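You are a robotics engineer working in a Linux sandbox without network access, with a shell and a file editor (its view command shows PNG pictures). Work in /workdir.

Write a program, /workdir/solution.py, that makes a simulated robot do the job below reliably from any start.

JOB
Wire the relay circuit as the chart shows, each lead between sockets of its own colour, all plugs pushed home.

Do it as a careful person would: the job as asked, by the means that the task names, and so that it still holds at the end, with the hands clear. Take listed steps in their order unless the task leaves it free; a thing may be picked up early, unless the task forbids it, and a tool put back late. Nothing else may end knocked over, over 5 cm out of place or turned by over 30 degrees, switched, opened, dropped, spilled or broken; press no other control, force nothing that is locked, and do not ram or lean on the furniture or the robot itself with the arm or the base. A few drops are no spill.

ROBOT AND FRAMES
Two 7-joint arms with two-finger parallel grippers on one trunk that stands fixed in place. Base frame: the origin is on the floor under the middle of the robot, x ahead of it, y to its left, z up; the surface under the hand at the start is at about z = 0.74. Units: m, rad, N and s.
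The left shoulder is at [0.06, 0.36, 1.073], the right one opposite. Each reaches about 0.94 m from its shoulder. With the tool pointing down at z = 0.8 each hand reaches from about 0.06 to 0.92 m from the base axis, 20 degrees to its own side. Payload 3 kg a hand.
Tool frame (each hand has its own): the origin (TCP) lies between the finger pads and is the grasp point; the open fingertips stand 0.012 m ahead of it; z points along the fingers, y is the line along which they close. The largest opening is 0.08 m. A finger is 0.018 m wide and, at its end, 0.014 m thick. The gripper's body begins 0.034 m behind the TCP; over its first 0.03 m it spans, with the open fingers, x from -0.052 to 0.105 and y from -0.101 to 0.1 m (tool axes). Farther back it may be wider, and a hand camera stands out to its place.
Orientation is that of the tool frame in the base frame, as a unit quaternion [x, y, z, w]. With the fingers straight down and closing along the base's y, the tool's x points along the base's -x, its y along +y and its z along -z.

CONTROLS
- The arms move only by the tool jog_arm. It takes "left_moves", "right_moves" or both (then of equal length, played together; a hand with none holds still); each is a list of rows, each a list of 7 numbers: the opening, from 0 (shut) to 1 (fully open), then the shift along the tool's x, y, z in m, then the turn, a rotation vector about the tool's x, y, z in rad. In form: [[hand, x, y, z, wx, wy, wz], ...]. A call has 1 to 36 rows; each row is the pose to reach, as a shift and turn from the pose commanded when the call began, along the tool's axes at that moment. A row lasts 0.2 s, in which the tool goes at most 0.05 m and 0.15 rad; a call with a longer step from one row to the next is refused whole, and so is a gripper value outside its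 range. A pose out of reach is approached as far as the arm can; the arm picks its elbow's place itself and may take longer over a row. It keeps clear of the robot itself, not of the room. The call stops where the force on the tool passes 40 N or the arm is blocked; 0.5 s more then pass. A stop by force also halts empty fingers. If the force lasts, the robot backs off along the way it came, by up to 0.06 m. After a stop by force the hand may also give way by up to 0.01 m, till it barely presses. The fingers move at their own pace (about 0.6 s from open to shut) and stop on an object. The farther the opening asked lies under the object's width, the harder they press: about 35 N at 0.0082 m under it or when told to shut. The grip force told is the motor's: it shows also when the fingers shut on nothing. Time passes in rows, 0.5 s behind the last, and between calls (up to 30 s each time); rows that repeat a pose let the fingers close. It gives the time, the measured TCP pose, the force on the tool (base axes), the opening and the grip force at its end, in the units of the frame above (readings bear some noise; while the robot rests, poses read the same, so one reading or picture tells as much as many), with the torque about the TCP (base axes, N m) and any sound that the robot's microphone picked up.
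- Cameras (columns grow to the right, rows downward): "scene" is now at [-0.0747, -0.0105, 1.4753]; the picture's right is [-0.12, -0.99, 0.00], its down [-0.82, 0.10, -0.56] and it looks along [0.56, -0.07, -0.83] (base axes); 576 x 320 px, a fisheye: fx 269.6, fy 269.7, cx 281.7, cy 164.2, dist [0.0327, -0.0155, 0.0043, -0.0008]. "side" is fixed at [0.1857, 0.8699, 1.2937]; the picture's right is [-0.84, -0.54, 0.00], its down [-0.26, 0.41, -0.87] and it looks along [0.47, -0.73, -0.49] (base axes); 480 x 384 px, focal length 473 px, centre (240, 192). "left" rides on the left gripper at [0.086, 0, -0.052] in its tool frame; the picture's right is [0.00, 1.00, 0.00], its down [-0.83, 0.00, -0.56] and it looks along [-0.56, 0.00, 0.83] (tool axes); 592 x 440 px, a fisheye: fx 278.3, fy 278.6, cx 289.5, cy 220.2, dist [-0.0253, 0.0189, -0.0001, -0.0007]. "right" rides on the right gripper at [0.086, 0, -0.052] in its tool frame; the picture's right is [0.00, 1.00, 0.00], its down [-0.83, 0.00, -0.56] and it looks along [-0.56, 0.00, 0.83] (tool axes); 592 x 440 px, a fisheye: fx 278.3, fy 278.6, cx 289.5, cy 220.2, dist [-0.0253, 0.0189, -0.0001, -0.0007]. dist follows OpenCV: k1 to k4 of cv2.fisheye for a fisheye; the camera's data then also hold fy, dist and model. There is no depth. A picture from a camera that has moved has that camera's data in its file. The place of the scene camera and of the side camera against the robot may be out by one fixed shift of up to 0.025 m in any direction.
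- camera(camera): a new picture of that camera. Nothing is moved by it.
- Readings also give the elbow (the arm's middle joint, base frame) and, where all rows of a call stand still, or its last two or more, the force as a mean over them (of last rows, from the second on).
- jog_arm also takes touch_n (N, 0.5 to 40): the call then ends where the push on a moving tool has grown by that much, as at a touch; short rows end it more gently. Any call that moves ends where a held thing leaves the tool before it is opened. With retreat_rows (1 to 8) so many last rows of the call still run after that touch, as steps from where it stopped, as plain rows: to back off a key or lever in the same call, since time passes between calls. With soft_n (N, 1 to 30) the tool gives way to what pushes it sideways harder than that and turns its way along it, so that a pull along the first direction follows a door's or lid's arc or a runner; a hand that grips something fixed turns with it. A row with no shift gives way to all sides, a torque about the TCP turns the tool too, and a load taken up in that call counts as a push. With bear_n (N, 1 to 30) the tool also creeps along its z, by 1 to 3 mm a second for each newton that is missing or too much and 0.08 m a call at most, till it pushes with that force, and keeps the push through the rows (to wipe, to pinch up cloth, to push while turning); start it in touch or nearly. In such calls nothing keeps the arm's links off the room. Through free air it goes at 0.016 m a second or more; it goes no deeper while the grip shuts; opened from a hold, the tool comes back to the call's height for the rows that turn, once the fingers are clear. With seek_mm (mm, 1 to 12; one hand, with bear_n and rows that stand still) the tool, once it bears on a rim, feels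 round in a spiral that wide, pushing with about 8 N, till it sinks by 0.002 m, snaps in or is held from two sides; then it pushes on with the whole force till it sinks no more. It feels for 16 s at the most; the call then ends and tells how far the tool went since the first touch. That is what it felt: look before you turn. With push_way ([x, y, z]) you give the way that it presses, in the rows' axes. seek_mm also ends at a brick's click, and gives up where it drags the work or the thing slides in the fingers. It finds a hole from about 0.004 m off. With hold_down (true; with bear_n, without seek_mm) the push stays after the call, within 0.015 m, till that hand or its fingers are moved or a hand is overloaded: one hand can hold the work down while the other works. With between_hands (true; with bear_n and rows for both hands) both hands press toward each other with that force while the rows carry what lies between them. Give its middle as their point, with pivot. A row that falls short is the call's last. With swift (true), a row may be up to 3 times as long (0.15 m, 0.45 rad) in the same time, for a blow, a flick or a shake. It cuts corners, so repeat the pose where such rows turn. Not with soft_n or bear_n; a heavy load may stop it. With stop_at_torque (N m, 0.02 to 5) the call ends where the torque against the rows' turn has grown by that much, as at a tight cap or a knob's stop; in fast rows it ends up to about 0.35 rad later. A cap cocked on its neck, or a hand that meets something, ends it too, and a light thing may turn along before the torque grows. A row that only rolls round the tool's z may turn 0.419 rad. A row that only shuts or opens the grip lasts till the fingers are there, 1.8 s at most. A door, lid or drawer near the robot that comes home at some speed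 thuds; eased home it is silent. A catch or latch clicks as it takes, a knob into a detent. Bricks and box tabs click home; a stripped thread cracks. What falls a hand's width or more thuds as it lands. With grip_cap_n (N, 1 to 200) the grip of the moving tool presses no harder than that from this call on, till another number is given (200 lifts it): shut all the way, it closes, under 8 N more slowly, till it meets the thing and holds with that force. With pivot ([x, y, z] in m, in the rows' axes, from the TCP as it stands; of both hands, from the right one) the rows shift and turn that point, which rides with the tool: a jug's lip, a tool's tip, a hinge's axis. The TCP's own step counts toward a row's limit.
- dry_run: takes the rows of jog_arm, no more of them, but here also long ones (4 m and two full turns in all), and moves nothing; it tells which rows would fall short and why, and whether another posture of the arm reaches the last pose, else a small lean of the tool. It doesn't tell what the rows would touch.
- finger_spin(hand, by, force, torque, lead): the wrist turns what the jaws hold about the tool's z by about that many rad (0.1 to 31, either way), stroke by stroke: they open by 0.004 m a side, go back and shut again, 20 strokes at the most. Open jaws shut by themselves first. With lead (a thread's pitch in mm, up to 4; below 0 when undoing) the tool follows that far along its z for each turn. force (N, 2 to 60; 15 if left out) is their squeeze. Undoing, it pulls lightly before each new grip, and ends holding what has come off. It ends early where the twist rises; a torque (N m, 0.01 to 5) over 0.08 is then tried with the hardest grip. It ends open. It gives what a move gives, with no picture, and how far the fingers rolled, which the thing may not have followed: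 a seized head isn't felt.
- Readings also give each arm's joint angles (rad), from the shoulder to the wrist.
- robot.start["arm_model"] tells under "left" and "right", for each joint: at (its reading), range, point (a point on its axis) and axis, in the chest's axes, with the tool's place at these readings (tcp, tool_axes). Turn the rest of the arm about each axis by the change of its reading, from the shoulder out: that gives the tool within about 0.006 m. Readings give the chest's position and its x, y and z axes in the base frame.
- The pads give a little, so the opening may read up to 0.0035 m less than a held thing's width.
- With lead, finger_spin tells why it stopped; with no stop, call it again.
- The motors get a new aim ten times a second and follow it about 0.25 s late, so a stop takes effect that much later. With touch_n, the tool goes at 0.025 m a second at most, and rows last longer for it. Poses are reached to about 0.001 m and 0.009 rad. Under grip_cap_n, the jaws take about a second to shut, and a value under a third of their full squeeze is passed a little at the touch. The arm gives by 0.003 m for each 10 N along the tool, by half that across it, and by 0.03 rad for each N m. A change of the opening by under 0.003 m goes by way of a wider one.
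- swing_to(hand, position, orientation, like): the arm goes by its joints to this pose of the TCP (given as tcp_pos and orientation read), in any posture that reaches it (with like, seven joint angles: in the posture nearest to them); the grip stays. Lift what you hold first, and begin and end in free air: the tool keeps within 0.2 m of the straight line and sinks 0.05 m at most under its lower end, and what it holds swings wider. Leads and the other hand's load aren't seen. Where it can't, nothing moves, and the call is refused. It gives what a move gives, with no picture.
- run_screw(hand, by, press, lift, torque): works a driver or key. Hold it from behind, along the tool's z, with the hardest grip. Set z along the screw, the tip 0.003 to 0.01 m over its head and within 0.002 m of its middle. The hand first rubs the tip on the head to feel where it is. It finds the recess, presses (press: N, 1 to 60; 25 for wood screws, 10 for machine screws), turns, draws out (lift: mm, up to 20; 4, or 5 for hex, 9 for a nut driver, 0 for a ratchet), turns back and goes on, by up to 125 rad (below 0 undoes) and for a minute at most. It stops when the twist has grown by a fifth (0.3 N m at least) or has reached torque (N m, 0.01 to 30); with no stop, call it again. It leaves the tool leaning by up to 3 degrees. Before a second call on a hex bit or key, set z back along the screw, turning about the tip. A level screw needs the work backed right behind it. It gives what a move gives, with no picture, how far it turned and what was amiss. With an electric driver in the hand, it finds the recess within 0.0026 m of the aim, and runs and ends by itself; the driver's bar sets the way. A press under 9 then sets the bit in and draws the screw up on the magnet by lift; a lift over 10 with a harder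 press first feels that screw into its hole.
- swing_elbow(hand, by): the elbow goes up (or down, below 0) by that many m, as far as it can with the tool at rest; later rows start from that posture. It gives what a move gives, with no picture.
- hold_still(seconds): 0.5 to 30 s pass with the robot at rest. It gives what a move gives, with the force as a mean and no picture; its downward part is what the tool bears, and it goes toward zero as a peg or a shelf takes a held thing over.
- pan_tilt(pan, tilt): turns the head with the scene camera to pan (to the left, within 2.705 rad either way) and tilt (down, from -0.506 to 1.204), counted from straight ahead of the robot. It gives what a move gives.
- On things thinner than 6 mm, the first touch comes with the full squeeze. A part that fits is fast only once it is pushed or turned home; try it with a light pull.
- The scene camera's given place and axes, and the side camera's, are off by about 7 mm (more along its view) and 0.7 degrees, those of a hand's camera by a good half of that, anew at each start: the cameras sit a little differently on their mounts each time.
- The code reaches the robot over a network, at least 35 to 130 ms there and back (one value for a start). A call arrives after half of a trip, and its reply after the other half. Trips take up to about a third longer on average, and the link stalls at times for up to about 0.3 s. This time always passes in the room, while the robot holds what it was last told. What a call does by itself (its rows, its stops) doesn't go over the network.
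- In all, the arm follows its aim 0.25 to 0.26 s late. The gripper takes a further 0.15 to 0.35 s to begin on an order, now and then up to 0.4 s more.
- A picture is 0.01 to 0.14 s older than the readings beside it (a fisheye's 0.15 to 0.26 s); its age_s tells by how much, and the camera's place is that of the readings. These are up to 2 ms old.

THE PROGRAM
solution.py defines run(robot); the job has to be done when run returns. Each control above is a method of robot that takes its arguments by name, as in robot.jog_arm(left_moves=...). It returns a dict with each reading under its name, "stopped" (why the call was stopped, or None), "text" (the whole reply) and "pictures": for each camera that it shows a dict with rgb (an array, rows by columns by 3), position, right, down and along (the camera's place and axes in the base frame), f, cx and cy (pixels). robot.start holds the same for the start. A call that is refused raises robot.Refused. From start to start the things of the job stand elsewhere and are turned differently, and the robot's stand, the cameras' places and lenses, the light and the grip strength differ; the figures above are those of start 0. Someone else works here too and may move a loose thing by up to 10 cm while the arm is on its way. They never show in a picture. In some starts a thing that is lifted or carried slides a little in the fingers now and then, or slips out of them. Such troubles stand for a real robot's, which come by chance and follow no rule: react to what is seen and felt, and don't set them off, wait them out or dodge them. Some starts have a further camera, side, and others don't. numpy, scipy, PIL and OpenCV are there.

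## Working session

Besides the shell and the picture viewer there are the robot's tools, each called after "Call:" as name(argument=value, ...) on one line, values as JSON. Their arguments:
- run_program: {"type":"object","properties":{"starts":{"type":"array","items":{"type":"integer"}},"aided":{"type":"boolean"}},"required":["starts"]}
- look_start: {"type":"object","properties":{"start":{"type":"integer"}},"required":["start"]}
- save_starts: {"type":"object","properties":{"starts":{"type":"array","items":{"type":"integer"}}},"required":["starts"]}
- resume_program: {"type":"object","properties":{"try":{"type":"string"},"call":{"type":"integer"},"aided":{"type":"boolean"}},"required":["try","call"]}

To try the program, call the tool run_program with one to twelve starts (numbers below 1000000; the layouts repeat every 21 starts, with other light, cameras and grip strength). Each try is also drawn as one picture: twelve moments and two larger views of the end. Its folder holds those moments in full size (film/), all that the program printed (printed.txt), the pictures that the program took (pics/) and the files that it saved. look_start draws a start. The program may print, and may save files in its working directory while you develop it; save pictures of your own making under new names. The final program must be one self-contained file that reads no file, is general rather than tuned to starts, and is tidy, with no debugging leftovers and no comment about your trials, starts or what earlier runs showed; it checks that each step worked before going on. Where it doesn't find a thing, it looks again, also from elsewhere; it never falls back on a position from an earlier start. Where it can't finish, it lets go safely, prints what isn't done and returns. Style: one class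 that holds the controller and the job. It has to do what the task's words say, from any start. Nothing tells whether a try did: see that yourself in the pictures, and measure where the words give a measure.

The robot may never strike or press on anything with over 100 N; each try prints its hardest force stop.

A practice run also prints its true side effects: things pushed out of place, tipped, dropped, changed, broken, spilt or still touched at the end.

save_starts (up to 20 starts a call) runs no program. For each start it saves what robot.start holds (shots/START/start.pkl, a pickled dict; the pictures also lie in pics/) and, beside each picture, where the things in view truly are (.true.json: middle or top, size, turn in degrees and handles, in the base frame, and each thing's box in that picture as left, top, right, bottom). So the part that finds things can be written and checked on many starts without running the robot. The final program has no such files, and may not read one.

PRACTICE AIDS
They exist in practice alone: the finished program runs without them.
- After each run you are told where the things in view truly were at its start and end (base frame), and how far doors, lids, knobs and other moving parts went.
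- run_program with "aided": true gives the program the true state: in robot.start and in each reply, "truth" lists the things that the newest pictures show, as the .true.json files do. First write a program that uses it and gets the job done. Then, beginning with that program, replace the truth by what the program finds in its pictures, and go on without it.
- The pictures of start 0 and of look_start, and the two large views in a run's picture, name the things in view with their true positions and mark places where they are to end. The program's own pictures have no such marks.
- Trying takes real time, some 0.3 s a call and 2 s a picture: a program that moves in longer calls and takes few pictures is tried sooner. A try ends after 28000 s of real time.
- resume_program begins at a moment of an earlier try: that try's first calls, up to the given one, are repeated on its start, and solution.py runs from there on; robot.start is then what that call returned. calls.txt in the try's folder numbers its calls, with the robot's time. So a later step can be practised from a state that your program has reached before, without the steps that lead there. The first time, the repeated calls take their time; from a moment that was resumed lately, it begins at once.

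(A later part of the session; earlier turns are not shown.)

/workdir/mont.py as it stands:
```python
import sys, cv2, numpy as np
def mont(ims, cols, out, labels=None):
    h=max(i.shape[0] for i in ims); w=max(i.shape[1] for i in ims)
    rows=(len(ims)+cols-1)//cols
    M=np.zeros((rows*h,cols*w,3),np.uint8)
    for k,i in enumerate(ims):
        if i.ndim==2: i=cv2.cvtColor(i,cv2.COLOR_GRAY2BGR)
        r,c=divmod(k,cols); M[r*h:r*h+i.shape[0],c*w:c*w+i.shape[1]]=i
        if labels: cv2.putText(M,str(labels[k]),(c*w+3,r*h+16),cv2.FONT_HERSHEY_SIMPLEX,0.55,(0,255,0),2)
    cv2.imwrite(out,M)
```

```bash
cd /workdir && sed -n 1,420p src/c_job.py
```

```text
    # ---- Loose plugs ----

    def plugs_in(self, views, colours=(RED, YELLOW, BLUE)):
        """The plugs lying on the bench, each as its best view shows it."""
        found = []
        for view in views:
            def allowed(points):
                local = self.from_board(points)
                return ((box_distance(local, BENCH) < 0) & (box_distance(local, CHART) > 0)
                        & (np.linalg.norm(points - view["eye"], axis=1) < 0.56))

            for colour in colours:
                found += lying_plugs(view, colour, BENCH_Z + PLUG_RADIUS, allowed)
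        plugs = []
        for plug in sorted(found, key=lambda p: 0.3 * np.linalg.norm(p.front - p.view["eye"]) - p.score):
            mark_pin(plug)
            if all(plug_distance(plug_middle(plug), other) > 0.009 for other in plugs):
                plugs.append(plug)
        return plugs

    def in_lane(self, plug):
        return box_distance(self.from_board(plug_middle(plug)), LANE) < 0

    def misses(self, plug):
        """The holds that were tried in vain on a plug lying here."""
        return [hold for other, hold in self.missed if np.linalg.norm(other.front - plug.front) < 0.012]

    def strangers(self, plugs, colour):
        """The plugs of other colours in the lane, but for those that can't be had."""
        return [plug for plug in plugs if self.in_lane(plug) and plug.colour != colour and len(self.misses(plug)) < 3]

    def survey(self, colour):
        """The plugs on the bench; if none has this colour, both hands look from more places."""
        for hand in SIDE:
            self.withdraw(hand)
        views = []
        for spots in ([(-0.19, 0.24, 14), (0.0, 0.36, 23)], [(-0.24, 0.40, 5), (-0.05, 0.24, 10), (0.10, 0.42, 30)]):
            for x, y, pitch in spots:
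                views += self.look_from({hand: aimed(self.on_bench(x, y * side), 0.38, self.yaw, np.radians(pitch))
                                         for hand, side in SIDE.items()})
            plugs = self.plugs_in(views)
            if any(plug.colour == colour for plug in plugs):
                return plugs
        raise Setback(f"no loose {COLOUR_NAMES[colour]} plug is to be seen")

    def lane_plugs(self, y, colour, count):
        """The lane's plugs of a colour, and its strangers; it looks twice for the expected count."""
        hand = "left" if self.on_bench(-0.2, y)[1] > 0 else "right"
        self.withdraw(OTHER[hand])
        views = []
        for x, aside, pitch in ((-0.14, 0.0, 24), (-0.17, 0.08, 5)):
            pose = aimed(self.on_bench(x, y + aside * SIDE[hand]), 0.36, self.yaw, np.radians(pitch))
            self.swing(hand, pose)
            views += self.look_from({hand: pose})
            plugs = self.plugs_in(views)
            own = [plug for plug in plugs if plug.colour == colour and self.in_lane(plug)]
            if len(own) == count:
                break
        return own, self.strangers(plugs, colour)

    # ---- Picking up ----

    def clearance(self, pose, opening):
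        """How far the hand at this pose stays from the board, its plugs, the chart and the wall."""
        fingers = [box_points(finger_box(side, opening), 0.012) for side in (1, -1)]
        points = self.from_board(pose[:3] + np.vstack([self.hand_points, *fingers]) @ tool_axes(pose).T)
        boxes = [MODULES, BASE_PLATE, CHART, WALL]
        boxes += [STANDING_PLUG * (2, 2, 1.6) + self.from_board(self.socket(name)) for name in self.plugged]
        return min(box_distance(points, box).min() for box in boxes)

    def grasp_at(self, hand, plug, hold, skew, tilt, roll):
        """A grasp with the fingertips on the bench; its cost says how awkward it is."""
        yaw = self.within_range(hand, np.arctan2(-plug.pin[1], -plug.pin[0]) + skew)
        pose = resting(posed(plug.front - hold.back * plug.pin, yaw, tilt, roll), hold.opening)
        view, axes, misses = plug.view, tool_axes(pose), self.misses(plug)
        trodden = cover(view, view["litter"], pose[:3] + fingertips(hold.opening) @ axes.T)
        pinched = cover(view, view["others"][plug.colour], pose[:3] + fingertips(0) @ axes.T)
        wrist_reach = np.linalg.norm(self.from_shoulder(hand, pose[:3] - 0.2 * axes[:, 2]))
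        cost = (6 * trodden + 4 * pinched - 20 * hold.opening
                + 2 * abs(skew) + 5 * abs(roll) + 0.8 * abs(tilt - EASY_TILT) + 0.3 * abs(yaw + 0.3 * SIDE[hand])
                + wrist_reach + 6 * max(0, 0.40 - wrist_reach) + 0.5 * (hold == PIN_HOLD)
                + 0.5 * len(misses) + 0.5 * misses.count(hold) - 2 * plug.score)
        return Grasp(hand, pose, hold, plug, cost)

    def grasps(self, hand, plug, slanted):
        """The ways to grip a plug: slanted for plugging it in, or else just to move it."""
        if slanted:
            return [self.grasp_at(hand, plug, hold, 0, -SLANT, 0) for hold in SLANTED_HOLDS]
        tilts = np.radians([-15, 0, -30, 20])
        options = itertools.product(BODY_HOLDS, np.radians([0, -15, 15]), tilts, np.radians([0, 9, -9, 12, -12, 14, -14]))
        return [self.grasp_at(hand, plug, *option) for option in [*options, *((PIN_HOLD, 0, tilt, 0) for tilt in tilts if tilt > -0.3)]]

    def choose(self, plugs, slanted, hands, goal):
        """The best grasp that is clear of things and within reach, for a plug bound for goal, or None."""
        grasps = [grasp for plug in plugs for hand in hands for grasp in self.grasps(hand, plug, slanted)]
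        tried = set()
        for grasp in sorted(grasps, key=lambda g: g.cost + np.linalg.norm(self.from_shoulder(g.hand, goal))):
            kind = (grasp.hand, *grasp.plug.front, *grasp.pose[3:5])
            if kind in tried or self.clearance(grasp.pose, grasp.hold.opening) < 0.0025:
                continue
            tried.add(kind)
            self.withdraw(OTHER[grasp.hand])
            hover = shifted(grasp.pose, HOVER * approach(grasp.pose))
            if self.reaches(grasp.hand, *self.transit(grasp.hand, hover), grasp.pose):
                return grasp
        return None

    def look_closely(self, grasp):
        """Hovers over a grasp and plans it anew from a close view, following a plug that has moved."""
        hand = grasp.hand
        for _ in range(3):
            self.opening[hand] = 0.05
            self.go(hand, *self.transit(hand, shifted(grasp.pose, HOVER * approach(grasp.pose))), rest=2)
            view = self.look(hand)
            gap, plug = min(((np.linalg.norm(plug.front - grasp.plug.front), plug)
                             for plug in self.plugs_in([view], [grasp.plug.colour])),
                            key=lambda pair: pair[0], default=(np.inf, None))
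            if gap > 0.12:
                break
            front, pin, _ = fit_plug([view], plug.colour, plug.front, plug.pin, UP,
                                     np.array([0.004, 0.004, 0.001, 0.2, 0.05]))
            plug = plug._replace(front=front, pin=unit(pin * (1, 1, 0)))
            grasp = self.choose([plug], grasp.hold.slanted, [hand], front)
            if grasp is None:
                break
            if gap < 0.02:
                return grasp
        raise Setback("a plug can't be gripped where it was seen")

    def pick(self, grasp):
        """Grips a lying plug and lifts it a little. Returns the hand."""
        hand = grasp.hand
        self.missed.append((grasp.plug, None))
        grasp = self.look_closely(grasp)
        self.missed[-1] = (grasp.plug, grasp.hold)
        above = shifted(grasp.pose, 0.025 * approach(grasp.pose))
        self.opening[hand] = grasp.hold.opening
        self.go(hand, above, rest=1)
        self.settle(hand, above, 0.0015)
        steep = abs(grasp.pose[4:]).sum() > 0.3  # only a corner of the pads is then level with the plug
        if self.lower(hand, grasp.pose, 0.006 if steep else -0.0013) > 0.0045:
            self.go(hand, above)
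            if not grasp.hold.slanted:
                self.shove(hand, grasp.plug)
            raise Setback("the fingers met something above the bench")
        self.grip(hand, 0)
        self.held[hand] = grasp._replace(pose=self.pose(hand))
        if not self.holds(hand):
            raise Setback("the fingers didn't close on the plug")
        self.missed.pop()
        self.go(hand, shifted(self.pose(hand), 0.06 * approach(grasp.pose)), step=0.02)
        return hand

    def shove(self, hand, plug):
        """Pushes a plug back by its pin, out from beside its neighbour."""
        flank = plug.front - np.linspace(0, PLUG_BODY, 9)[:, None] * plug.pin
        aside = min((np.cross(UP, plug.pin), np.cross(plug.pin, UP)),
                    key=lambda way: cover(plug.view, plug.view["litter"], flank + 0.016 * way))
        start, end = (self.grasp_at(hand, plug._replace(front=plug.front + 0.011 * aside), Hold(back, 0), 0, 0, 0).pose
                      for back in (-PIN - 0.016, 0.025))
        if min(self.clearance(start, 0), self.clearance(end, 0)) > 0.003:
            self.opening[hand] = 0
            self.go(hand, shifted(start, 0.025 * UP), rest=3)
            if self.lower(hand, start, -0.002) < 0.005:
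                self.move({hand: [shifted(end, 0.002 * UP)]}, step=0.005, touch_n=4)
            self.go(hand, shifted(self.pose(hand), 0.05 * UP))

    def take(self, plugs, goal):
        """Picks up one of these plugs, to move its lead toward goal. Returns the hand."""
        grasp = self.choose(plugs, False, SIDE, goal)
        if grasp is None:
            self.missed += [(plug, None) for plug in plugs]
            raise Setback("no plug of the lead can be gripped")
        return self.pick(grasp)

    def in_hand(self, hand):
        """The held plug's front face and pin in the tool frame, as it lay when it was gripped."""
        grasp = self.held[hand]
        axes = tool_axes(grasp.pose)
        return (grasp.plug.front - grasp.pose[:3]) @ axes * (1, 0, 1), unit(grasp.plug.pin @ axes * (1, 0, 1))

    # ---- Laying out ----

    def release(self, hand):
        self.held[hand] = None
        self.grip(hand, NARROW_OPENING)

    def set_down(self, hand, x, y, yaw, *path):
        """Carries the held plug along a path and lays it on the bench with its pin toward the robot."""
        tilt = min(self.held[hand].pose[4], EASY_TILT)
        pose = resting(posed(self.on_bench(x, y), self.yaw + yaw, tilt), 2 * PLUG_RADIUS)
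        self.go(hand, *path, shifted(pose, 0.025 * UP), step=0.03)
        self.lower(hand, pose, -0.002)
        self.release(hand)
        self.go(hand, shifted(self.pose(hand), 0.05 * UP))

    def lay_out(self, hand, x, tail_y, head_y):
        """Lifts the held lead till it hangs and lays it down as a U that opens toward the robot."""
        grasp, here = self.held[hand], self.pose(hand)
        x += grasp.hold.back - 0.015
        self.missed = [miss for miss in self.missed if miss[0].colour != grasp.plug.colour]

        def over(ahead, share, height):
            pose = self.aloft(hand, self.on_bench(x + ahead, tail_y + share * (head_y - tail_y), height), self.yaw)
            droop = np.sin(np.clip(grasp.pose[4] - pose[4], -0.5, 1.0))
            return shifted(pose, 0.045 * droop * UP)

        place = self.from_board(here[:3])
        top = self.aloft(hand, self.on_bench(min(place[0], -0.1), place[1], LEAD_DROP + 0.06), here[3])
        self.go(hand, shifted(here, 0.12 * UP), top, roughly=True)
        self.go(hand, over(-0.105, 0, LEAD_DROP + 0.04), gentle=True, rest=2)
        self.go(hand, over(-0.105, 0, LEAD_DROP - 0.015), step=0.02, rest=2)
        splay = 0.25 * np.sign(tail_y - head_y)
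        self.set_down(hand, x, head_y, splay, over(-0.045, 0, 0.35), over(0.025, 0.85, 0.16))

    def draw_out(self, hand, name):
        """Lays the held plug down as far in front of a socket as a lead plugged in there reaches."""
        x, y = SOCKETS[name][:2]
        self.set_down(hand, -0.275, y, 0, *(self.aloft(hand, self.on_bench(x + ahead, y, height), self.yaw)
                                            for ahead, height in ((-0.12, 0.33), (-0.23, 0.20))))

    @staticmethod
    def with_partners(chosen, plugs):
        """The chosen plugs and the ones of their colour that lie right beside them."""
        return [plug for plug in plugs if any(
            plug.colour == other.colour and np.linalg.norm(plug.front - other.front) < 0.06 for other in chosen)]

    def park(self, plugs, others):
        """Moves the lead of one of these plugs toward the bench's left front corner, away from the wall."""
        places = [self.from_board(plug.front)[:2] for plug in others if not self.in_lane(plug)]
        y = max((0.28, 0.32, 0.36), key=lambda y: min(
            (np.linalg.norm(place - (-0.17, y + 0.05)) for place in places), default=0))
        if self.take(plugs, self.on_bench(-0.27, y)) == "left":
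            self.lay_out("left", -0.27, y + 0.10, y)
        else:
            self.lay_out("right", -0.26, 0.14, 0.04)

    @staticmethod
    def staging(name):
        """Where across the lane the second and the first plug of a lead for this socket are laid.

        The cable keeps its bend to the left, the way in which the lead will run on the board.
        """
        y = max(SOCKETS[name][1] + 0.02, -0.02)
        return y, y - 0.15

    def stage(self, name):
        """Clears the lane and lays a lead of a socket's colour out in it."""
        colour = SOCKETS[name][2]
        for _ in range(6):
            plugs = self.survey(colour)
            own = [plug for plug in plugs if plug.colour == colour]
            crowd = [plug for plug in own if self.in_lane(plug)]
            in_way = self.strangers(plugs, colour) or (crowd if len(crowd) > 2 else [])
            if not in_way:
                hand = self.take(self.with_partners(crowd, plugs) or own, self.on_bench(-0.26, SOCKETS[name][1]))
                return self.lay_out(hand, -0.26, *self.staging(name))
            self.park(self.with_partners(in_way, plugs), plugs)
        raise Setback("the bench in front of the board isn't clear")

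    def take_head(self, name):
        """Picks up a plug of the lead that is laid out, ready to go into a socket. Returns the hand."""
        tail_y, head_y = self.staging(name)
        plugs, strangers = self.lane_plugs((tail_y + head_y) / 2, SOCKETS[name][2], 2)
        if len(plugs) != 2 or strangers:
            raise Setback("the lead doesn't lie alone in front of the board")
        for plug in sorted(plugs, key=lambda plug: abs(self.from_board(plug.front)[1] - head_y)):
            grasp = self.choose([plug], True, SIDE, self.socket(name))
            if grasp:
                return self.pick(grasp)
        raise Setback("the lead doesn't lie as it should")

    def take_tail(self, anchor, name):
        """Picks up the free plug of the lead in anchor, ready to go into a socket. Returns the hand."""
        for attempt in range(3):
            y = (SOCKETS[anchor][1] + self.staging(anchor)[0]) / 2
            plugs, _ = self.lane_plugs(y, SOCKETS[anchor][2], 1)
            if len(plugs) != 1 or len(self.misses(plugs[0])) > 2 or self.popped:
                break
            grasp = self.choose(plugs, True, SIDE, self.socket(name))
            if grasp and len(self.misses(plugs[0])) < 2:
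                return self.pick(grasp)
            grasp = attempt < 2 and self.choose(plugs, False, SIDE, self.socket(anchor))
            if not grasp:
                break
            self.draw_out(self.pick(grasp), anchor)
        self.unplug(anchor)
        raise Setback("the lead's free plug couldn't be had")

    # ---- Plugging in ----

    def station(self, name):
        """The pose in front of a socket where the held plug points down and is measured."""
        return posed(self.on_bench(-0.11, SOCKETS[name][1], 0.18), self.yaw, SLANT)

    def measure_grip(self, hand, colour, attempt):
        """The held plug's front face and pin in the tool frame, as both cameras show them."""
        helper, fits = OTHER[hand], []
        for angle in np.roll([115, 100, 127], -attempt):
            pose = aimed(self.pose(hand)[:3], 0.30, self.yaw + SIDE[hand] * np.radians(angle), np.radians(76))
            if self.reaches(helper, pose):
                views = self.look_from({helper: pose}) + [self.look(hand)]
                self.check_hold(hand)
                front, pin, fitted = self.fit_held(hand, colour, views, *self.in_hand(hand))
                if fitted >= 14:
                    fits.append((fitted + 6 * sits_well(front, pin), front, pin))
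                if fitted >= 22 and sits_well(front, pin):
                    break
        self.withdraw(helper)
        if not fits:
            raise Setback("the held plug can't be made out")
        _, front, pin = max(fits, key=lambda fit: fit[0])
        if not sits_well(front, pin):
            raise Setback("the plug sits badly in the fingers")
        return front, pin

    def fit_held(self, hand, colour, views, front, pin):
        """The held plug's pose in the tool frame, and how many outline points fit in the first view."""
        position, axes = self.measured(hand)
        middle, aside = front - PLUG_BODY / 2 * pin, np.cross([0, 1, 0], pin)
        grid = np.array(list(itertools.product(np.arange(-12, 13, 2.0), np.arange(-8, 9, 2.0), np.arange(-24, 25, 6.0))))
        pins = unit(pin + np.tan(np.radians(grid[:, 2:])) * aside)
        fronts = middle + 0.001 * grid[:, :2] @ [pin, aside] + PLUG_BODY / 2 * pins
        scores = sum(plug_match(view, colour, position + fronts @ axes.T, pins @ axes.T) for view in views)
        best = np.argmax(scores - 0.001 * np.linalg.norm(grid * (1, 1, 0.3), axis=1))
        front, pin, fitted = fit_plug(views, colour, position + axes @ fronts[best], axes @ pins[best], axes[:, 1],
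                                      np.array([0.004, 0.004, 0.001, 0.15, 0.03]))
        return (front - position) @ axes * (1, 0, 1), unit(pin @ axes * (1, 0, 1)), fitted[0]

    def seated_pose(self, name, front, pin):
        """The pose in which the hand holds its plug upright and home in a socket."""
        pose = posed(self.socket(name) - PIN * UP, self.yaw, np.clip(lean_of(pin), *np.radians([30, 52])))
        return shifted(pose, -tool_axes(pose) @ (front + PIN * pin))

    def drape(self, hand, seated, anchor):
        """Draws a lead that stands in anchor nearly taut behind the back row, so its slack falls there."""
        side, (x, y), goal = SIDE[hand], SOCKETS[anchor][:2], self.from_board(seated[:3])[1]

        def taut(*way):
            return np.array([x, y, BOARD_TOP + 0.025]) + SPAN * unit(np.array(way))

        for far in (0.12, 0.09, 0.06):
            places = (taut(-0.06, (goal - y) / 3, 0.3), taut(far - x, 0.03 * side, 0.28),
                      (far, (y + goal) / 2 + 0.02 * side, 0.20))
            path = [posed(self.on_bench(*place), *seated[3:5]) for place in places]
            if self.reaches(hand, *(shifted(pose, 0.015 * heading(self.yaw)) for pose in path)):
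                for pose in path + [shifted(seated, 0.10 * UP)]:
                    self.go(hand, pose, step=0.03)
                return

    def sweep(self, hand, seated, furrow):
        """Clears a socket of cables by ploughing along a furrow, with the pin just above the board."""
        path = [shifted(seated, turn(self.yaw * UP) @ [x / 1000, y / 1000, PIN + 0.002]) for x, y in furrow]
        self.go(hand, shifted(path[0], 0.018 * UP), path[0], step=0.01)
        if self.move({hand: path[1:]}, step=0.005, touch_n=4):
            self.go(hand, *(shifted(pose, 0.03 * UP) for pose in (self.pose(hand), path[-1])), step=0.01)

    def push_home(self, hand, seated):
        """Feels for the hole and pushes the plug in. Tells if it snapped home."""
        start = shifted(seated, (PIN + 0.003) * UP)
        self.go(hand, start, step=0.01)
        self.settle(hand, start, 0.0006)
        self.move({hand: [self.pose(hand)]}, rest=2, bear_n=16, seek_mm=4,
                  push_way=(-UP @ self.measured(hand)[1]).tolist())
        return self.heard("snap") and self.pose(hand)[2] - seated[2] < 0.004

    def plug_in(self, hand, name, anchor=None):
        """Turns the held plug pin down, pushes it home in a socket and lets go."""
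        here, station = self.pose(hand), self.station(name)
        # Tilting over closer to the shoulder would fold the arm and swing its elbow out.
        path = [posed(np.r_[here[:2], BENCH_Z + 0.12], here[3], -SLANT / 2), posed(station[:3], self.yaw)]
        for attempt, furrow in enumerate((None, *FURROWS)):
            self.go(hand, *path, station, step=0.03)
            seated = self.seated_pose(name, *self.measure_grip(hand, SOCKETS[name][2], attempt))
            if anchor:
                self.drape(hand, seated, anchor)
            self.go(hand, shifted(seated, 0.065 * UP), shifted(seated, (PIN + 0.02) * UP), step=0.03)
            if self.popped:
                raise Setback("the lead's other plug was pulled loose")
            if furrow:
                self.sweep(hand, seated, furrow)
            if self.push_home(hand, seated):
                break
            self.go(hand, shifted(self.pose(hand), 0.03 * UP), step=0.005)
            self.popped = False
            path = [shifted(seated, 0.08 * UP)]
        else:
            raise Setback(f"the plug didn't go home in {name}")
        self.plugged[name] = Seat(self.pose(hand), self.readings[f"{hand}_joint angles"], self.held[hand])
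        self.release(hand)
        back = -0.05 * tool_axes(seated)[:, 2]
        self.go(hand, shifted(self.pose(hand), back), step=0.025)
        self.go(hand, shifted(self.pose(hand), back + 0.11 * UP), step=0.025)

    def unplug(self, name):
        """Draws a plug out of its socket and lays its lead out again."""
        pose, joints, grasp = self.plugged[name]
        hand, back = grasp.hand, -0.05 * tool_axes(pose)[:, 2]
        self.withdraw(OTHER[hand])
        self.swing(hand, shifted(pose, 2 * back + 0.11 * UP), joints)
        self.opening[hand] = PICK_OPENING
        self.go(hand, shifted(pose, back))
        self.go(hand, pose, step=0.01)
        self.settle(hand, pose, 0.001)
        self.grip(hand, 0)
        self.held[hand] = grasp
        del self.plugged[name]
        self.go(hand, shifted(self.pose(hand), (PIN + 0.01) * UP), step=0.003)
        self.lay_out(hand, -0.26, *self.staging(name))

    # ---- The job ----

    def connect(self, ends):
        """Joins two sockets with a lead of their colour."""
        if not any(name in self.plugged for name in ends):
            self.stage(ends[0])
            self.popped = False
            self.plug_in(self.take_head(ends[0]), ends[0])
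        anchor, other = ends if ends[0] in self.plugged else ends[::-1]
```

```bash
cd /workdir && sed -n 420,500p src/c_job.py; cat src/dev.py; cat lg.sh sb.sh slack.py sv.py
```

```text
        anchor, other = ends if ends[0] in self.plugged else ends[::-1]
        self.plug_in(self.take_tail(anchor, other), other, anchor)

    def inspect(self):
        """Looks at the board and forgets each plug that no view shows standing in its socket."""
        unseen, body = list(self.plugged), np.linspace(0.01, 0.03, 11)[:, None] * UP
        hand = "left" if self.board[1] > 0 else "right"
        self.withdraw(OTHER[hand])
        for y, yaw, pitch in ((0.0, 0, 50), (0.09, -20, 40), (-0.09, 20, 40), (0.0, -30 * SIDE[hand], 60)):
            self.swing(hand, aimed(self.on_bench(0, y, BOARD_TOP), 0.3, self.yaw + np.radians(yaw), np.radians(pitch)))
            view, = self.look_from({hand: self.pose(hand)})
            view["screens"] = []
            unseen = [name for name in unseen
                      if in_mask(view, view["masks"][SOCKETS[name][2]], self.socket(name) + body).mean() < 0.7]
            if not unseen:
                return
        for name in unseen:
            del self.plugged[name]
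        raise Setback(f"no plug stands in {', '.join(unseen)}")

    def recover(self, name):
        """Empties the hands, laying a held plug down in front of a socket, and raises them."""
        for hand in SIDE:
            if self.held[hand] and self.holds(hand):
                with suppress(*self.troubles):
                    if self.pose(hand)[2] < BENCH_Z + 0.15:
                        self.go(hand, shifted(self.pose(hand), 0.06 * UP), step=0.01)
                    self.withdraw(OTHER[hand])
                    self.draw_out(hand, name)
            if self.opening[hand] == 0:
                self.release(hand)
        self.clear_hands()

    def clear_hands(self):
        for hand in SIDE:
            with suppress(*self.troubles):
                self.withdraw(hand)

    def missing(self):
        return [ends for ends in WIRING if not all(name in self.plugged for name in ends)]

    def wire(self):
        """Makes the chart's connections one after another and ends with the hands clear."""
        setbacks = Counter()
        while self.missing() and setbacks[self.missing()[0]] < PATIENCE:
            ends = self.missing()[0]
            try:
                self.connect(ends)
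                self.inspect()
            except self.troubles as trouble:
                print(f"{ends[0]} to {ends[1]}: {trouble}")
                setbacks[ends] += 1
                self.recover(max(ends, key=lambda name: name in self.plugged))
        self.clear_hands()

    def work(self):
        """Does the job and says what is left undone."""
        for _ in range(3):
            try:
                self.find_board()
            except self.troubles as trouble:
                print(f"Finding the board: {trouble}")
            else:
                self.wire()
                break
        for ends in self.missing():
            print(f"Not done: {ends[0]} to {ends[1]}")
        if not self.missing():
            print("All six leads are plugged in.")


def run(robot):
    RelayWirer(robot).work()


import pickle, time, sys, traceback
np.set_printoptions(precision=4, suppress=True, linewidth=170)
class Spy:
    def __init__(s, robot):
        s.r=robot; s.start=robot.start; s.Refused=robot.Refused; s.shots=[]; s.tag=''; s.t0=time.time(); s.n=0; s.last=robot.start
    def __getattr__(s, name):
        f=getattr(s.r,name)
        def call(**kw):
            t=time.time(); rep=f(**kw)
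            if name!='dry_run': s.n+=1
            if name not in('dry_run','camera'): s.last=rep
            if name=='dry_run' and 'short' in rep['text']: print('   dry:',rep['text'][:150])
            if name=='camera':
                c=kw['camera']; d=dict(rep['pictures'][c]); d['cam']=c; d['tag']=sys._getframe(2).f_code.co_name+'/'+sys._getframe(4).f_code.co_name; d['truth']=rep.get('truth')
                d['rep']={k:v for k,v in s.last.items() if k not in('pictures','truth','text')}; d['n']=s.n
                w=getattr(s,'w',None)
                if w is not None: d['state']=dict(board=w.board,yaw=w.yaw,mount=dict(w.mount),plugged={k:None for k in w.plugged},held={h:(w.in_hand(h) if w.held[h] else None) for h in SIDE},opening=dict(w.opening))
                s.shots.append(d); print('   [%d] shot %d %s %s'%(s.n,len(s.shots)-1,c,d['tag']))
            elif name!='dry_run':
                hs=[h for h in SIDE if h+'_moves' in kw or kw.get('hand')==h]
                who=[f.name for f in traceback.extract_stack()[:-1] if f.name not in('move','go')][-1]
                print('   [%d] %s t=%.1f real %.0f/%.0f'%(s.n,who,rep['time'],time.time()-t,time.time()-s.t0),*['%s%d %s F%s op%.1f elb%s'%(h[0].upper(),len(kw.get(h+'_moves',[])),rep[h+'_tcp_pos'],rep.get(h+'_mean force',rep[h+'_wrist_force']),rep[h+'_opening']*1000,np.round(rep[h+'_elbow'][1],2))+' q'+str(np.round(rep[h+'_joint angles'],1)[[0,1,2,4,5]].tolist()) for h in hs],(rep['stopped'] or '')[:110],rep.get('heard',''),
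                      *[k+':'+str(v) for k,v in rep.items() if not k.startswith(('left_','right_','chest','head','stopped','left joints','right joints')) and k not in('text','time','truth','pictures','heard')])
            return rep
        return call
    def save(s): pickle.dump(s.shots,open('shots.pkl','wb'))
# lg.sh dir [grep pattern]
sed 's/stopped in row/SR/; s/; the commanded pose[^ ]* .* t / /; s/the commanded pose.*//; s/the force on the tool changed by as much as was asked/touch/; s/(the readings are.*//; s/ stops so far.*//; s/hardest press of base, trunk or arm so far/HP/; s/ real [0-9]*\/[0-9]*//; s/ (\(left\|right\) hand)//' $1/log.txt | cut -c1-${3:-200} | grep -E "${2:-.}"
# sb.sh dir before : context before each setback
sh lg.sh $1 . ${3:-175} | grep -v "shot " | grep -B${2:-6} -E "^[A-Z][A-Z]+ .* to .*:|Traceback" | sed 's/^   //'
from rp import *
import glob
k=int(sys.argv[1]); ims=[];lab=[]
for d in sorted(sum([glob.glob(f'runs/{r}_start*') for r in sys.argv[2:]],[])):
    run=d[5:]; S=shots(run)
    idx=[i for i,s in enumerate(S) if s['tag'].endswith('inspect') and len(s['state']['plugged'])==2*k]
    if not idx: continue
    w,v,s=at(run,idx[0]); p=w.on_bench(0.01,0,0.08)
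    u=project(v,p).round().astype(int)
    im=np.ascontiguousarray(v['rgb'][u[1]-85:u[1]+85,u[0]-160:u[0]+160,::-1])
    ims.append(cv2.rotate(cv2.resize(im,None,fx=1.4,fy=1.4,interpolation=cv2.INTER_CUBIC),cv2.ROTATE_180)); lab.append(run)
mont(ims,4,'v/a.png',lab)
import sys,pickle,re
from mont import *
# sv.py cols scale dir:selector ...   selector = python list of indices or regex on tag
cols=int(sys.argv[1]); sc=float(sys.argv[2]); ims=[];lab=[]
for a in sys.argv[3:]:
    d,sel=a.split(':'); S=pickle.load(open('runs/'+d+'/shots.pkl','rb'))
    idx=eval(sel) if sel[0] in '[r' and not sel.startswith('re') else [i for i,s in enumerate(S) if re.search(sel,s['tag'])]
    for i in idx:
        s=S[i]; im=np.ascontiguousarray(s['rgb'][:,:,::-1])
        if s['cam'] in('left','right'): im=cv2.rotate(im,cv2.ROTATE_180)
        ims.append(cv2.resize(im,None,fx=sc,fy=sc,interpolation=cv2.INTER_AREA if sc<1 else cv2.INTER_CUBIC)); lab.append(f"s{d.split('start')[1]} {i} {s['cam'][0]} {s['tag'][:18]}")
mont(ims,cols,'v/a.png',lab)
```

Call:
run_program(starts=[53,60,54,62,42,45,56,48])

```text
start 53: the program ran to its end; ended at 1574 s after 864 calls; force stops 0; side effects: none; picture: runs/017_start53/film.png
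truly, at the start (base frame, m): red lead middle [0.619, 0.292, 0.743]; red plug middle [0.502, 0.33, 0.746], turned 77.0 degrees; red plug middle [0.494, 0.293, 0.746], turned 77.0 degrees; yellow lead middle [0.738, 0.232, 0.743]; yellow plug middle [0.619, 0.264, 0.746], turned 84.0 degrees; yellow plug middle [0.614, 0.226, 0.746], turned 84.0 degrees; blue lead middle [0.605, 0.137, 0.743]; blue plug middle [0.486, 0.121, 0.746], turned 96.0 degrees; blue plug middle [0.49, 0.084, 0.746], turned 96.0 degrees; red lead middle [0.592, -0.299, 0.743]; red plug middle [0.509, -0.209, 0.746], turned 51.0 degrees; red plug middle [0.485, -0.239, 0.746], turned 51.0 degrees; yellow lead middle [0.783, -0.385, 0.747]; yellow plug middle [0.715, -0.368, 0.747], turned 107.0 degrees; yellow plug middle [0.725, -0.405, 0.746], turned 105.0 degrees; blue lead middle [0.672, -0.379, 0.744]
truly, at the end (base frame, m): red lead middle [0.736, 0.03, 0.833]; red plug middle [0.671, 0.061, 0.812], turned -107.0 degrees; red plug middle [0.671, -0.012, 0.812], turned 99.0 degrees; yellow lead middle [0.625, -0.065, 0.83]; yellow plug middle [0.671, -0.106, 0.812], turned 84.0 degrees; yellow plug middle [0.621, 0.061, 0.812], turned 88.0 degrees; blue lead middle [0.477, 0.247, 0.744]; blue plug middle [0.371, 0.201, 0.748], turned 109.0 degrees; blue plug middle [0.375, 0.329, 0.747], turned 35.0 degrees; red lead middle [0.736, -0.1, 0.82]; red plug middle [0.671, -0.054, 0.812], turned 108.0 degrees; red plug middle [0.671, -0.148, 0.812], turned 97.0 degrees; yellow lead middle [0.404, -0.182, 0.759]; yellow plug middle [0.391, -0.247, 0.75], turned 46.0 degrees; yellow plug middle [0.357, -0.133, 0.747], turned 84.0 degrees; blue lead middle [0.733, -0.37, 0.743]
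VALVE Y+ to RELAY 14: the lead's free plug couldn't be had
VALVE Y+ to RELAY 14: the lead's free plug couldn't be had
VALVE Y+ to RELAY 14: the lead's free plug couldn't be had
VALVE Y+ to RELAY 14: the fingers didn't close on the plug
VALVE Y+ to RELAY 14: the lead's free plug couldn't be had
VALVE Y+ to RELAY 14: the lead's free plug couldn't be had
VALVE Y+ to RELAY 14: the lead's free plug couldn't be had
VALVE Y+ to RELAY 14: the lead's free plug couldn't be had
Not done: VALVE Y+ to RELAY 14
Not done: VALVE Y- to SUPPLY 0V b
Not done: RELAY A2 to SUPPLY 0V a
plugged 6 real 3374

start 60: the program ran to its end; ended at 1125 s after 653 calls; force stops 0; side effects: none; picture: runs/017_start60/film.png
truly, at the start (base frame, m): red lead middle [0.63, 0.488, 0.743]; red plug middle [0.512, 0.447, 0.746], turned 118.0 degrees; red plug middle [0.53, 0.414, 0.746], turned 118.0 degrees; yellow lead middle [0.636, 0.253, 0.743]; yellow plug middle [0.517, 0.29, 0.746], turned 82.0 degrees; yellow plug middle [0.512, 0.253, 0.746], turned 82.0 degrees; blue lead middle [0.637, 0.148, 0.796]; blue plug middle [0.541, 0.161, 0.746], turned 89.0 degrees; blue plug middle [0.54, 0.123, 0.746], turned 89.0 degrees; red lead middle [0.615, -0.186, 0.743]; red plug middle [0.543, -0.082, 0.746], turned 55.0 degrees; red plug middle [0.521, -0.113, 0.746], turned 55.0 degrees; yellow lead middle [0.639, -0.228, 0.744]; yellow plug middle [0.519, -0.19, 0.746], turned 95.0 degrees; yellow plug middle [0.523, -0.227, 0.746], turned 95.0 degrees; blue lead middle [0.833, -0.442, 0.743]
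truly, at the end (base frame, m): red lead middle [0.778, 0.101, 0.822]; red plug middle [0.721, 0.088, 0.812], turned 90.0 degrees; red plug middle [0.721, 0.161, 0.812], turned 101.0 degrees; yellow lead middle [0.761, 0.091, 0.845]; yellow plug middle [0.671, 0.161, 0.812], turned 75.0 degrees; yellow plug middle [0.721, -0.006, 0.812], turned 98.0 degrees; blue lead middle [0.634, -0.063, 0.824]; blue plug middle [0.671, 0.046, 0.812], turned -121.0 degrees; blue plug middle [0.671, -0.121, 0.812], turned 100.0 degrees; red lead middle [0.756, 0.004, 0.838]; red plug middle [0.721, 0.046, 0.812], turned -124.0 degrees; red plug middle [0.721, -0.048, 0.812], turned 92.0 degrees; yellow lead middle [0.702, -0.137, 0.823]; yellow plug middle [0.671, -0.048, 0.812], turned -141.0 degrees; yellow plug middle [0.721, -0.121, 0.812], turned 74.0 degrees; blue lead middle [0.738, 0.024, 0.86]
All six leads are plugged in.
plugged 12 real 2376

start 54: the program ran to its end; ended at 1097 s after 660 calls; force stops 0; side effects: none; picture: runs/017_start54/film.png
truly, at the start (base frame, m): red lead middle [0.639, 0.512, 0.743]; red plug middle [0.512, 0.503, 0.746], turned 100.0 degrees; red plug middle [0.527, 0.475, 0.746], turned 98.0 degrees; yellow lead middle [0.593, 0.433, 0.743]; yellow plug middle [0.475, 0.399, 0.746], turned 115.0 degrees; yellow plug middle [0.489, 0.364, 0.746], turned 118.0 degrees; blue lead middle [0.686, 0.419, 0.743]; blue plug middle [0.576, 0.362, 0.746], turned 126.0 degrees; blue plug middle [0.598, 0.331, 0.746], turned 126.0 degrees; red lead middle [0.56, -0.121, 0.743]; red plug middle [0.488, -0.06, 0.746], turned 125.0 degrees; red plug middle [0.51, -0.091, 0.746], turned 125.0 degrees; yellow lead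 middle [0.624, -0.218, 0.743]; yellow plug middle [0.501, -0.224, 0.746], turned 102.0 degrees; yellow plug middle [0.508, -0.262, 0.746], turned 102.0 degrees; blue lead middle [0.728, -0.282, 0.743]
truly, at the end (base frame, m): red lead middle [0.731, 0.149, 0.832]; red plug middle [0.671, 0.138, 0.812], turned 87.0 degrees; red plug middle [0.671, 0.211, 0.812], turned 103.0 degrees; yellow lead middle [0.635, -0.077, 0.838]; yellow plug middle [0.671, -0.071, 0.812], turned 78.0 degrees; yellow plug middle [0.621, 0.002, 0.812], turned -82.0 degrees; blue lead middle [0.613, 0.039, 0.832]; blue plug middle [0.621, 0.044, 0.812], turned 98.0 degrees; blue plug middle [0.621, 0.138, 0.812], turned 126.0 degrees; red lead middle [0.723, 0.036, 0.821]; red plug middle [0.671, 0.096, 0.812], turned -101.0 degrees; red plug middle [0.671, 0.002, 0.812], turned 78.0 degrees; yellow lead middle [0.625, 0.087, 0.829]; yellow plug middle [0.671, 0.044, 0.812], turned 82.0 degrees; yellow plug middle [0.621, 0.211, 0.812], turned 102.0 degrees; blue lead middle [0.658, -0.002, 0.843]
RELAY 11 to SUPPLY 24V b: the plug sits badly in the fingers
SUPPLY 24V a to SENSOR IN: the fingers met something above the bench
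All six leads are plugged in.
plugged 12 real 2447

start 62: the program ran to its end; ended at 973 s after 570 calls; force stops 0; side effects: none; picture: runs/017_start62/film.png
truly, at the start (base frame, m): red lead middle [0.644, 0.344, 0.743]; red plug middle [0.533, 0.363, 0.746], turned 70.0 degrees; red plug middle [0.52, 0.328, 0.746], turned 70.0 degrees; yellow lead middle [0.724, 0.297, 0.743]; yellow plug middle [0.603, 0.323, 0.746], turned 87.0 degrees; yellow plug middle [0.601, 0.285, 0.746], turned 87.0 degrees; blue lead middle [0.607, 0.234, 0.743]; blue plug middle [0.485, 0.203, 0.746], turned 121.0 degrees; blue plug middle [0.504, 0.171, 0.746], turned 121.0 degrees; red lead middle [0.564, -0.231, 0.743]; red plug middle [0.489, -0.13, 0.746], turned 65.0 degrees; red plug middle [0.474, -0.164, 0.746], turned 65.0 degrees; yellow lead middle [0.59, -0.397, 0.743]; yellow plug middle [0.494, -0.318, 0.746], turned 60.0 degrees; yellow plug middle [0.475, -0.351, 0.746], turned 60.0 degrees; blue lead middle [0.795, -0.516, 0.743]
truly, at the end (base frame, m): red lead middle [0.732, 0.066, 0.816]; red plug middle [0.671, 0.038, 0.812], turned 113.0 degrees; red plug middle [0.671, 0.111, 0.812], turned -89.0 degrees; yellow lead middle [0.709, -0.108, 0.838]; yellow plug middle [0.621, -0.098, 0.812], turned -12.0 degrees; yellow plug middle [0.671, -0.171, 0.812], turned 98.0 degrees; blue lead middle [0.688, -0.098, 0.856]; blue plug middle [0.621, -0.004, 0.812], turned 34.0 degrees; blue plug middle [0.621, -0.171, 0.812], turned 79.0 degrees; red lead middle [0.665, -0.095, 0.827]; red plug middle [0.671, -0.004, 0.812], turned -122.0 degrees; red plug middle [0.671, -0.098, 0.812], turned 78.0 degrees; yellow lead middle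 [0.708, 0.042, 0.831]; yellow plug middle [0.621, 0.111, 0.812], turned 73.0 degrees; yellow plug middle [0.671, -0.056, 0.812], turned 99.0 degrees; blue lead middle [0.689, 0.008, 0.85]
All six leads are plugged in.
plugged 12 real 2172

start 42: the program ran to its end; ended at 1043 s after 609 calls; force stops 0; side effects: none; picture: runs/017_start42/film.png
truly, at the start (base frame, m): red lead middle [0.697, 0.469, 0.743]; red plug middle [0.586, 0.516, 0.746], turned 81.0 degrees; red plug middle [0.571, 0.481, 0.746], turned 75.0 degrees; yellow lead middle [0.809, 0.432, 0.744]; yellow plug middle [0.693, 0.46, 0.747], turned 89.0 degrees; yellow plug middle [0.68, 0.427, 0.746], turned 85.0 degrees; blue lead middle [0.709, 0.326, 0.743]; blue plug middle [0.588, 0.354, 0.746], turned 86.0 degrees; blue plug middle [0.585, 0.316, 0.746], turned 86.0 degrees; red lead middle [0.609, -0.23, 0.743]; red plug middle [0.506, -0.161, 0.746], turned 65.0 degrees; red plug middle [0.49, -0.196, 0.746], turned 65.0 degrees; yellow lead middle [0.626, -0.326, 0.743]; yellow plug middle [0.52, -0.261, 0.746], turned 67.0 degrees; yellow plug middle [0.505, -0.296, 0.746], turned 67.0 degrees; blue lead middle [0.837, -0.405, 0.743]
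truly, at the end (base frame, m): red lead middle [0.734, 0.044, 0.825]; red plug middle [0.671, 0.096, 0.812], turned -69.0 degrees; red plug middle [0.671, 0.002, 0.812], turned 96.0 degrees; yellow lead middle [0.62, 0.089, 0.825]; yellow plug middle [0.671, 0.044, 0.812], turned 93.0 degrees; yellow plug middle [0.621, 0.211, 0.812], turned 99.0 degrees; blue lead middle [0.616, 0.035, 0.843]; blue plug middle [0.621, 0.044, 0.812], turned 96.0 degrees; blue plug middle [0.621, 0.138, 0.812], turned -123.0 degrees; red lead middle [0.736, 0.18, 0.833]; red plug middle [0.671, 0.211, 0.812], turned -99.0 degrees; red plug middle [0.671, 0.138, 0.812], turned 102.0 degrees; yellow lead middle [0.71, -0.003, 0.836]; yellow plug middle [0.621, 0.002, 0.813], turned 82.0 degrees; yellow plug middle [0.671, -0.071, 0.812], turned 101.0 degrees; blue lead middle [0.686, -0.008, 0.853]
RELAY A2 to SUPPLY 0V a: the left hand didn't get through: out of reach
All six leads are plugged in.
plugged 12 real 2249

start 45: the program ran to its end; ended at 930 s after 568 calls; force stops 0; side effects: none; picture: runs/017_start45/film.png
truly, at the start (base frame, m): red lead middle [0.688, 0.408, 0.743]; red plug middle [0.575, 0.458, 0.746], turned 75.0 degrees; red plug middle [0.565, 0.421, 0.746], turned 75.0 degrees; yellow lead middle [0.641, 0.26, 0.743]; yellow plug middle [0.532, 0.311, 0.746], turned 73.0 degrees; yellow plug middle [0.516, 0.277, 0.746], turned 74.0 degrees; blue lead middle [0.607, 0.203, 0.746]; blue plug middle [0.547, 0.181, 0.746], turned 55.0 degrees; blue plug middle [0.525, 0.15, 0.746], turned 55.0 degrees; red lead middle [0.607, -0.159, 0.743]; red plug middle [0.541, -0.09, 0.746], turned 117.0 degrees; red plug middle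 [0.558, -0.124, 0.746], turned 117.0 degrees; yellow lead middle [0.752, -0.244, 0.743]; yellow plug middle [0.628, -0.249, 0.746], turned 101.0 degrees; yellow plug middle [0.636, -0.286, 0.746], turned 101.0 degrees; blue lead middle [0.795, -0.427, 0.743]
truly, at the end (base frame, m): red lead middle [0.783, 0.119, 0.823]; red plug middle [0.721, 0.161, 0.812], turned -75.0 degrees; red plug middle [0.721, 0.088, 0.812], turned 99.0 degrees; yellow lead middle [0.753, 0.086, 0.836]; yellow plug middle [0.671, 0.161, 0.812], turned -118.0 degrees; yellow plug middle [0.721, -0.006, 0.812], turned 98.0 degrees; blue lead middle [0.731, -0.012, 0.865]; blue plug middle [0.671, 0.046, 0.812], turned 98.0 degrees; blue plug middle [0.671, -0.121, 0.812], turned 105.0 degrees; red lead middle [0.673, -0.031, 0.825]; red plug middle [0.721, -0.048, 0.812], turned 83.0 degrees; red plug middle [0.721, 0.046, 0.812], turned 82.0 degrees; yellow lead middle [0.749, -0.049, 0.838]; yellow plug middle [0.671, -0.048, 0.812], turned -78.0 degrees; yellow plug middle [0.721, -0.121, 0.812], turned 96.0 degrees; blue lead middle [0.709, 0.051, 0.852]
All six leads are plugged in.
plugged 12 real 2132

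start 56: the program ran to its end; ended at 1118 s after 693 calls; force stops 0; side effects: none; picture: runs/017_start56/film.png
truly, at the start (base frame, m): red lead middle [0.761, 0.514, 0.743]; red plug middle [0.646, 0.469, 0.746], turned 120.0 degrees; red plug middle [0.665, 0.436, 0.746], turned 120.0 degrees; yellow lead middle [0.713, 0.265, 0.743]; yellow plug middle [0.59, 0.277, 0.746], turned 93.0 degrees; yellow plug middle [0.592, 0.239, 0.746], turned 93.0 degrees; blue lead middle [0.789, 0.244, 0.75]; blue plug middle [0.686, 0.301, 0.746], turned 58.0 degrees; blue plug middle [0.666, 0.269, 0.747], turned 58.0 degrees; red lead middle [0.662, -0.176, 0.743]; red plug middle [0.57, -0.092, 0.746], turned 81.0 degrees; red plug middle [0.564, -0.129, 0.746], turned 81.0 degrees; yellow lead middle [0.818, -0.315, 0.743]; yellow plug middle [0.698, -0.285, 0.746], turned 85.0 degrees; yellow plug middle [0.694, -0.323, 0.746], turned 85.0 degrees; blue lead middle [0.671, -0.393, 0.743]
truly, at the end (base frame, m): red lead middle [0.83, 0.099, 0.829]; red plug middle [0.771, 0.088, 0.812], turned 80.0 degrees; red plug middle [0.771, 0.161, 0.812], turned 91.0 degrees; yellow lead middle [0.723, 0.036, 0.827]; yellow plug middle [0.771, -0.006, 0.812], turned 82.0 degrees; yellow plug middle [0.721, 0.161, 0.812], turned 89.0 degrees; blue lead middle [0.781, -0.027, 0.863]; blue plug middle [0.721, -0.121, 0.812], turned 124.0 degrees; blue plug middle [0.721, 0.046, 0.812], turned 166.0 degrees; red lead middle [0.831, 0.029, 0.828]; red plug middle [0.771, -0.048, 0.812], turned -136.0 degrees; red plug middle [0.771, 0.046, 0.812], turned -101.0 degrees; yellow lead middle [0.812, -0.053, 0.851]; yellow plug middle [0.721,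 -0.048, 0.812], turned 79.0 degrees; yellow plug middle [0.771, -0.121, 0.812], turned 97.0 degrees; blue lead middle [0.7, -0.006, 0.847]
RELAY 11 to SUPPLY 24V b: a plug slipped out of the right hand
VALVE Y+ to RELAY 14: a plug slipped out of the right hand
All six leads are plugged in.
plugged 12 real 2451

start 48: the program ran to its end; ended at 1079 s after 654 calls; force stops 0; side effects: none; picture: runs/017_start48/film.png
truly, at the start (base frame, m): red lead middle [0.812, 0.314, 0.743]; red plug middle [0.701, 0.369, 0.746], turned 72.0 degrees; red plug middle [0.69, 0.333, 0.746], turned 72.0 degrees; yellow lead middle [0.619, 0.284, 0.743]; yellow plug middle [0.497, 0.259, 0.746], turned 112.0 degrees; yellow plug middle [0.511, 0.223, 0.746], turned 112.0 degrees; blue lead middle [0.584, 0.153, 0.743]; blue plug middle [0.526, 0.114, 0.746], turned 59.0 degrees; blue plug middle [0.507, 0.081, 0.746], turned 59.0 degrees; red lead middle [0.783, -0.332, 0.743]; red plug middle [0.68, -0.309, 0.746], turned 80.0 degrees; red plug middle [0.674, -0.346, 0.746], turned 80.0 degrees; yellow lead middle [0.664, -0.388, 0.743]; yellow plug middle [0.548, -0.346, 0.746], turned 79.0 degrees; yellow plug middle [0.54, -0.383, 0.746], turned 79.0 degrees; blue lead middle [0.791, -0.488, 0.743]
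truly, at the end (base frame, m): red lead middle [0.643, -0.108, 0.83]; red plug middle [0.671, -0.148, 0.812], turned 99.0 degrees; red plug middle [0.671, -0.054, 0.812], turned -57.0 degrees; yellow lead middle [0.632, -0.24, 0.836]; yellow plug middle [0.671, -0.221, 0.812], turned 80.0 degrees; yellow plug middle [0.621, -0.148, 0.812], turned -172.0 degrees; blue lead middle [0.659, 0.003, 0.841]; blue plug middle [0.621, -0.012, 0.812], turned 92.0 degrees; blue plug middle [0.621, -0.106, 0.812], turned 120.0 degrees; red lead middle [0.726, 0.034, 0.848]; red plug middle [0.671, -0.012, 0.812], turned 96.0 degrees; red plug middle [0.671, 0.061, 0.812], turned -67.0 degrees; yellow lead middle [0.613, -0.058, 0.825]; yellow plug middle [0.621, 0.061, 0.812], turned -145.0 degrees; yellow plug middle [0.671, -0.106, 0.812], turned 93.0 degrees; blue lead middle [0.652, -0.151, 0.837]
SUPPLY 24V a to SENSOR IN: a plug slipped out of the right hand
VALVE Y+ to RELAY 14: the plug sits badly in the fingers
All six leads are plugged in.
plugged 12 real 2392
```

```bash
cd /workdir && sh lg.sh runs/017_start53 "shot|to .*:|dry" 120 | awk '/CONN/{print} {print}' | sed -n '75,200p' | cut -c1-110 | paste - - | column -t -s$'\t' | cut -c1-190
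```

```text
bash: column: command not found
```

```bash
cd /workdir && sh lg.sh runs/017_start53 "shot|to .*:|dry|CONN" 120 | sed -n '70,160p' | cut -c1-90 | paste - - 
```

```text
   [310] shot 66 right look_closely/take_tail	   [321] shot 67 right look_from/take_tail
   [323] shot 68 right look_closely/take_tail	   [334] shot 69 right look_from/take_tail
VALVE Y+ to RELAY 14: the lead's free plug couldn't be had	   [350] shot 70 left look_from/stage
   [351] shot 71 right look_from/stage	   [353] shot 72 left look_from/stage
   [354] shot 73 right look_from/stage	   [357] shot 74 right look_closely/take
   [371] shot 75 right look_from/take_head	   [373] shot 76 right look_closely/take_head
   [380] shot 77 left look_from/plug_in	   [381] shot 78 right measure_grip/connect
   [391] shot 79 right look_from/take_tail	   [393] shot 80 right look_closely/take_tail
   [404] shot 81 right look_from/take_tail	   [406] shot 82 right look_closely/take_tail
   [417] shot 83 right look_from/take_tail	VALVE Y+ to RELAY 14: the lead's free plug couldn't be had
   [434] shot 84 left look_from/stage	   [435] shot 85 right look_from/stage
   [437] shot 86 left look_from/stage	   [438] shot 87 right look_from/stage
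   [442] shot 88 left look_closely/take	   [459] shot 89 right look_from/take_head
   [461] shot 90 right look_closely/take_head	   [468] shot 91 left look_from/plug_in
   [469] shot 92 right measure_grip/connect	   [480] shot 93 right look_from/take_tail
VALVE Y+ to RELAY 14: the lead's free plug couldn't be had	   [497] shot 94 left look_from/stage
   [498] shot 95 right look_from/stage	   [500] shot 96 left look_from/stage
   [501] shot 97 right look_from/stage	   [504] shot 98 right look_closely/take
VALVE Y+ to RELAY 14: the fingers didn't close on the plug	   [512] shot 99 left look_from/stage
   [513] shot 100 right look_from/stage	   [515] shot 101 left look_from/stage
   [516] shot 102 right look_from/stage	   [519] shot 103 right look_closely/take
   [533] shot 104 right look_from/take_head	   [535] shot 105 right look_closely/take_head
   [542] shot 106 left look_from/plug_in	   [543] shot 107 right measure_grip/connect
   [545] shot 108 left look_from/plug_in	   [546] shot 109 right measure_grip/connect
   [548] shot 110 left look_from/plug_in	   [549] shot 111 right measure_grip/connect
   [559] shot 112 right look_from/take_tail	VALVE Y+ to RELAY 14: the lead's free plug couldn't be had
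   [575] shot 113 left look_from/stage	   [576] shot 114 right look_from/stage
   [578] shot 115 left look_from/stage	   [579] shot 116 right look_from/stage
   [582] shot 117 right look_closely/take	   [596] shot 118 right look_from/take_head
   [598] shot 119 right look_closely/take_head	   [605] shot 120 left look_from/plug_in
   [606] shot 121 right measure_grip/connect	   [608] shot 122 left look_from/plug_in
   [609] shot 123 right measure_grip/connect	   [611] shot 124 left look_from/plug_in
   [612] shot 125 right measure_grip/connect	   [622] shot 126 right look_from/take_tail
VALVE Y+ to RELAY 14: the lead's free plug couldn't be had	   [639] shot 127 left look_from/stage
   [640] shot 128 right look_from/stage	   [642] shot 129 left look_from/stage
   [643] shot 130 right look_from/stage	   [646] shot 131 right look_closely/take
   [660] shot 132 right look_from/take_head	   [662] shot 133 right look_closely/take_head
   [669] shot 134 left look_from/plug_in	   [670] shot 135 right measure_grip/connect
   [672] shot 136 left look_from/plug_in	   [673] shot 137 right measure_grip/connect
   [675] shot 138 left look_from/plug_in	   [676] shot 139 right measure_grip/connect
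   [686] shot 140 right look_from/take_tail	VALVE Y+ to RELAY 14: the lead's free plug couldn't be had
   [703] shot 141 left look_from/stage	   [704] shot 142 right look_from/stage
   [706] shot 143 left look_from/stage	   [707] shot 144 right look_from/stage
   [710] shot 145 right look_closely/take	   [724] shot 146 right look_from/take_head
   [726] shot 147 right look_closely/take_head	   [733] shot 148 left look_from/plug_in
   [734] shot 149 right measure_grip/connect	
```

```bash
cd /workdir && python3 sv.py 4 0.8 "017_start53:[56,57,60,61,62,65,66,67,68,69,75,79,81,83,89,93]"
```

```text
(no output)
```

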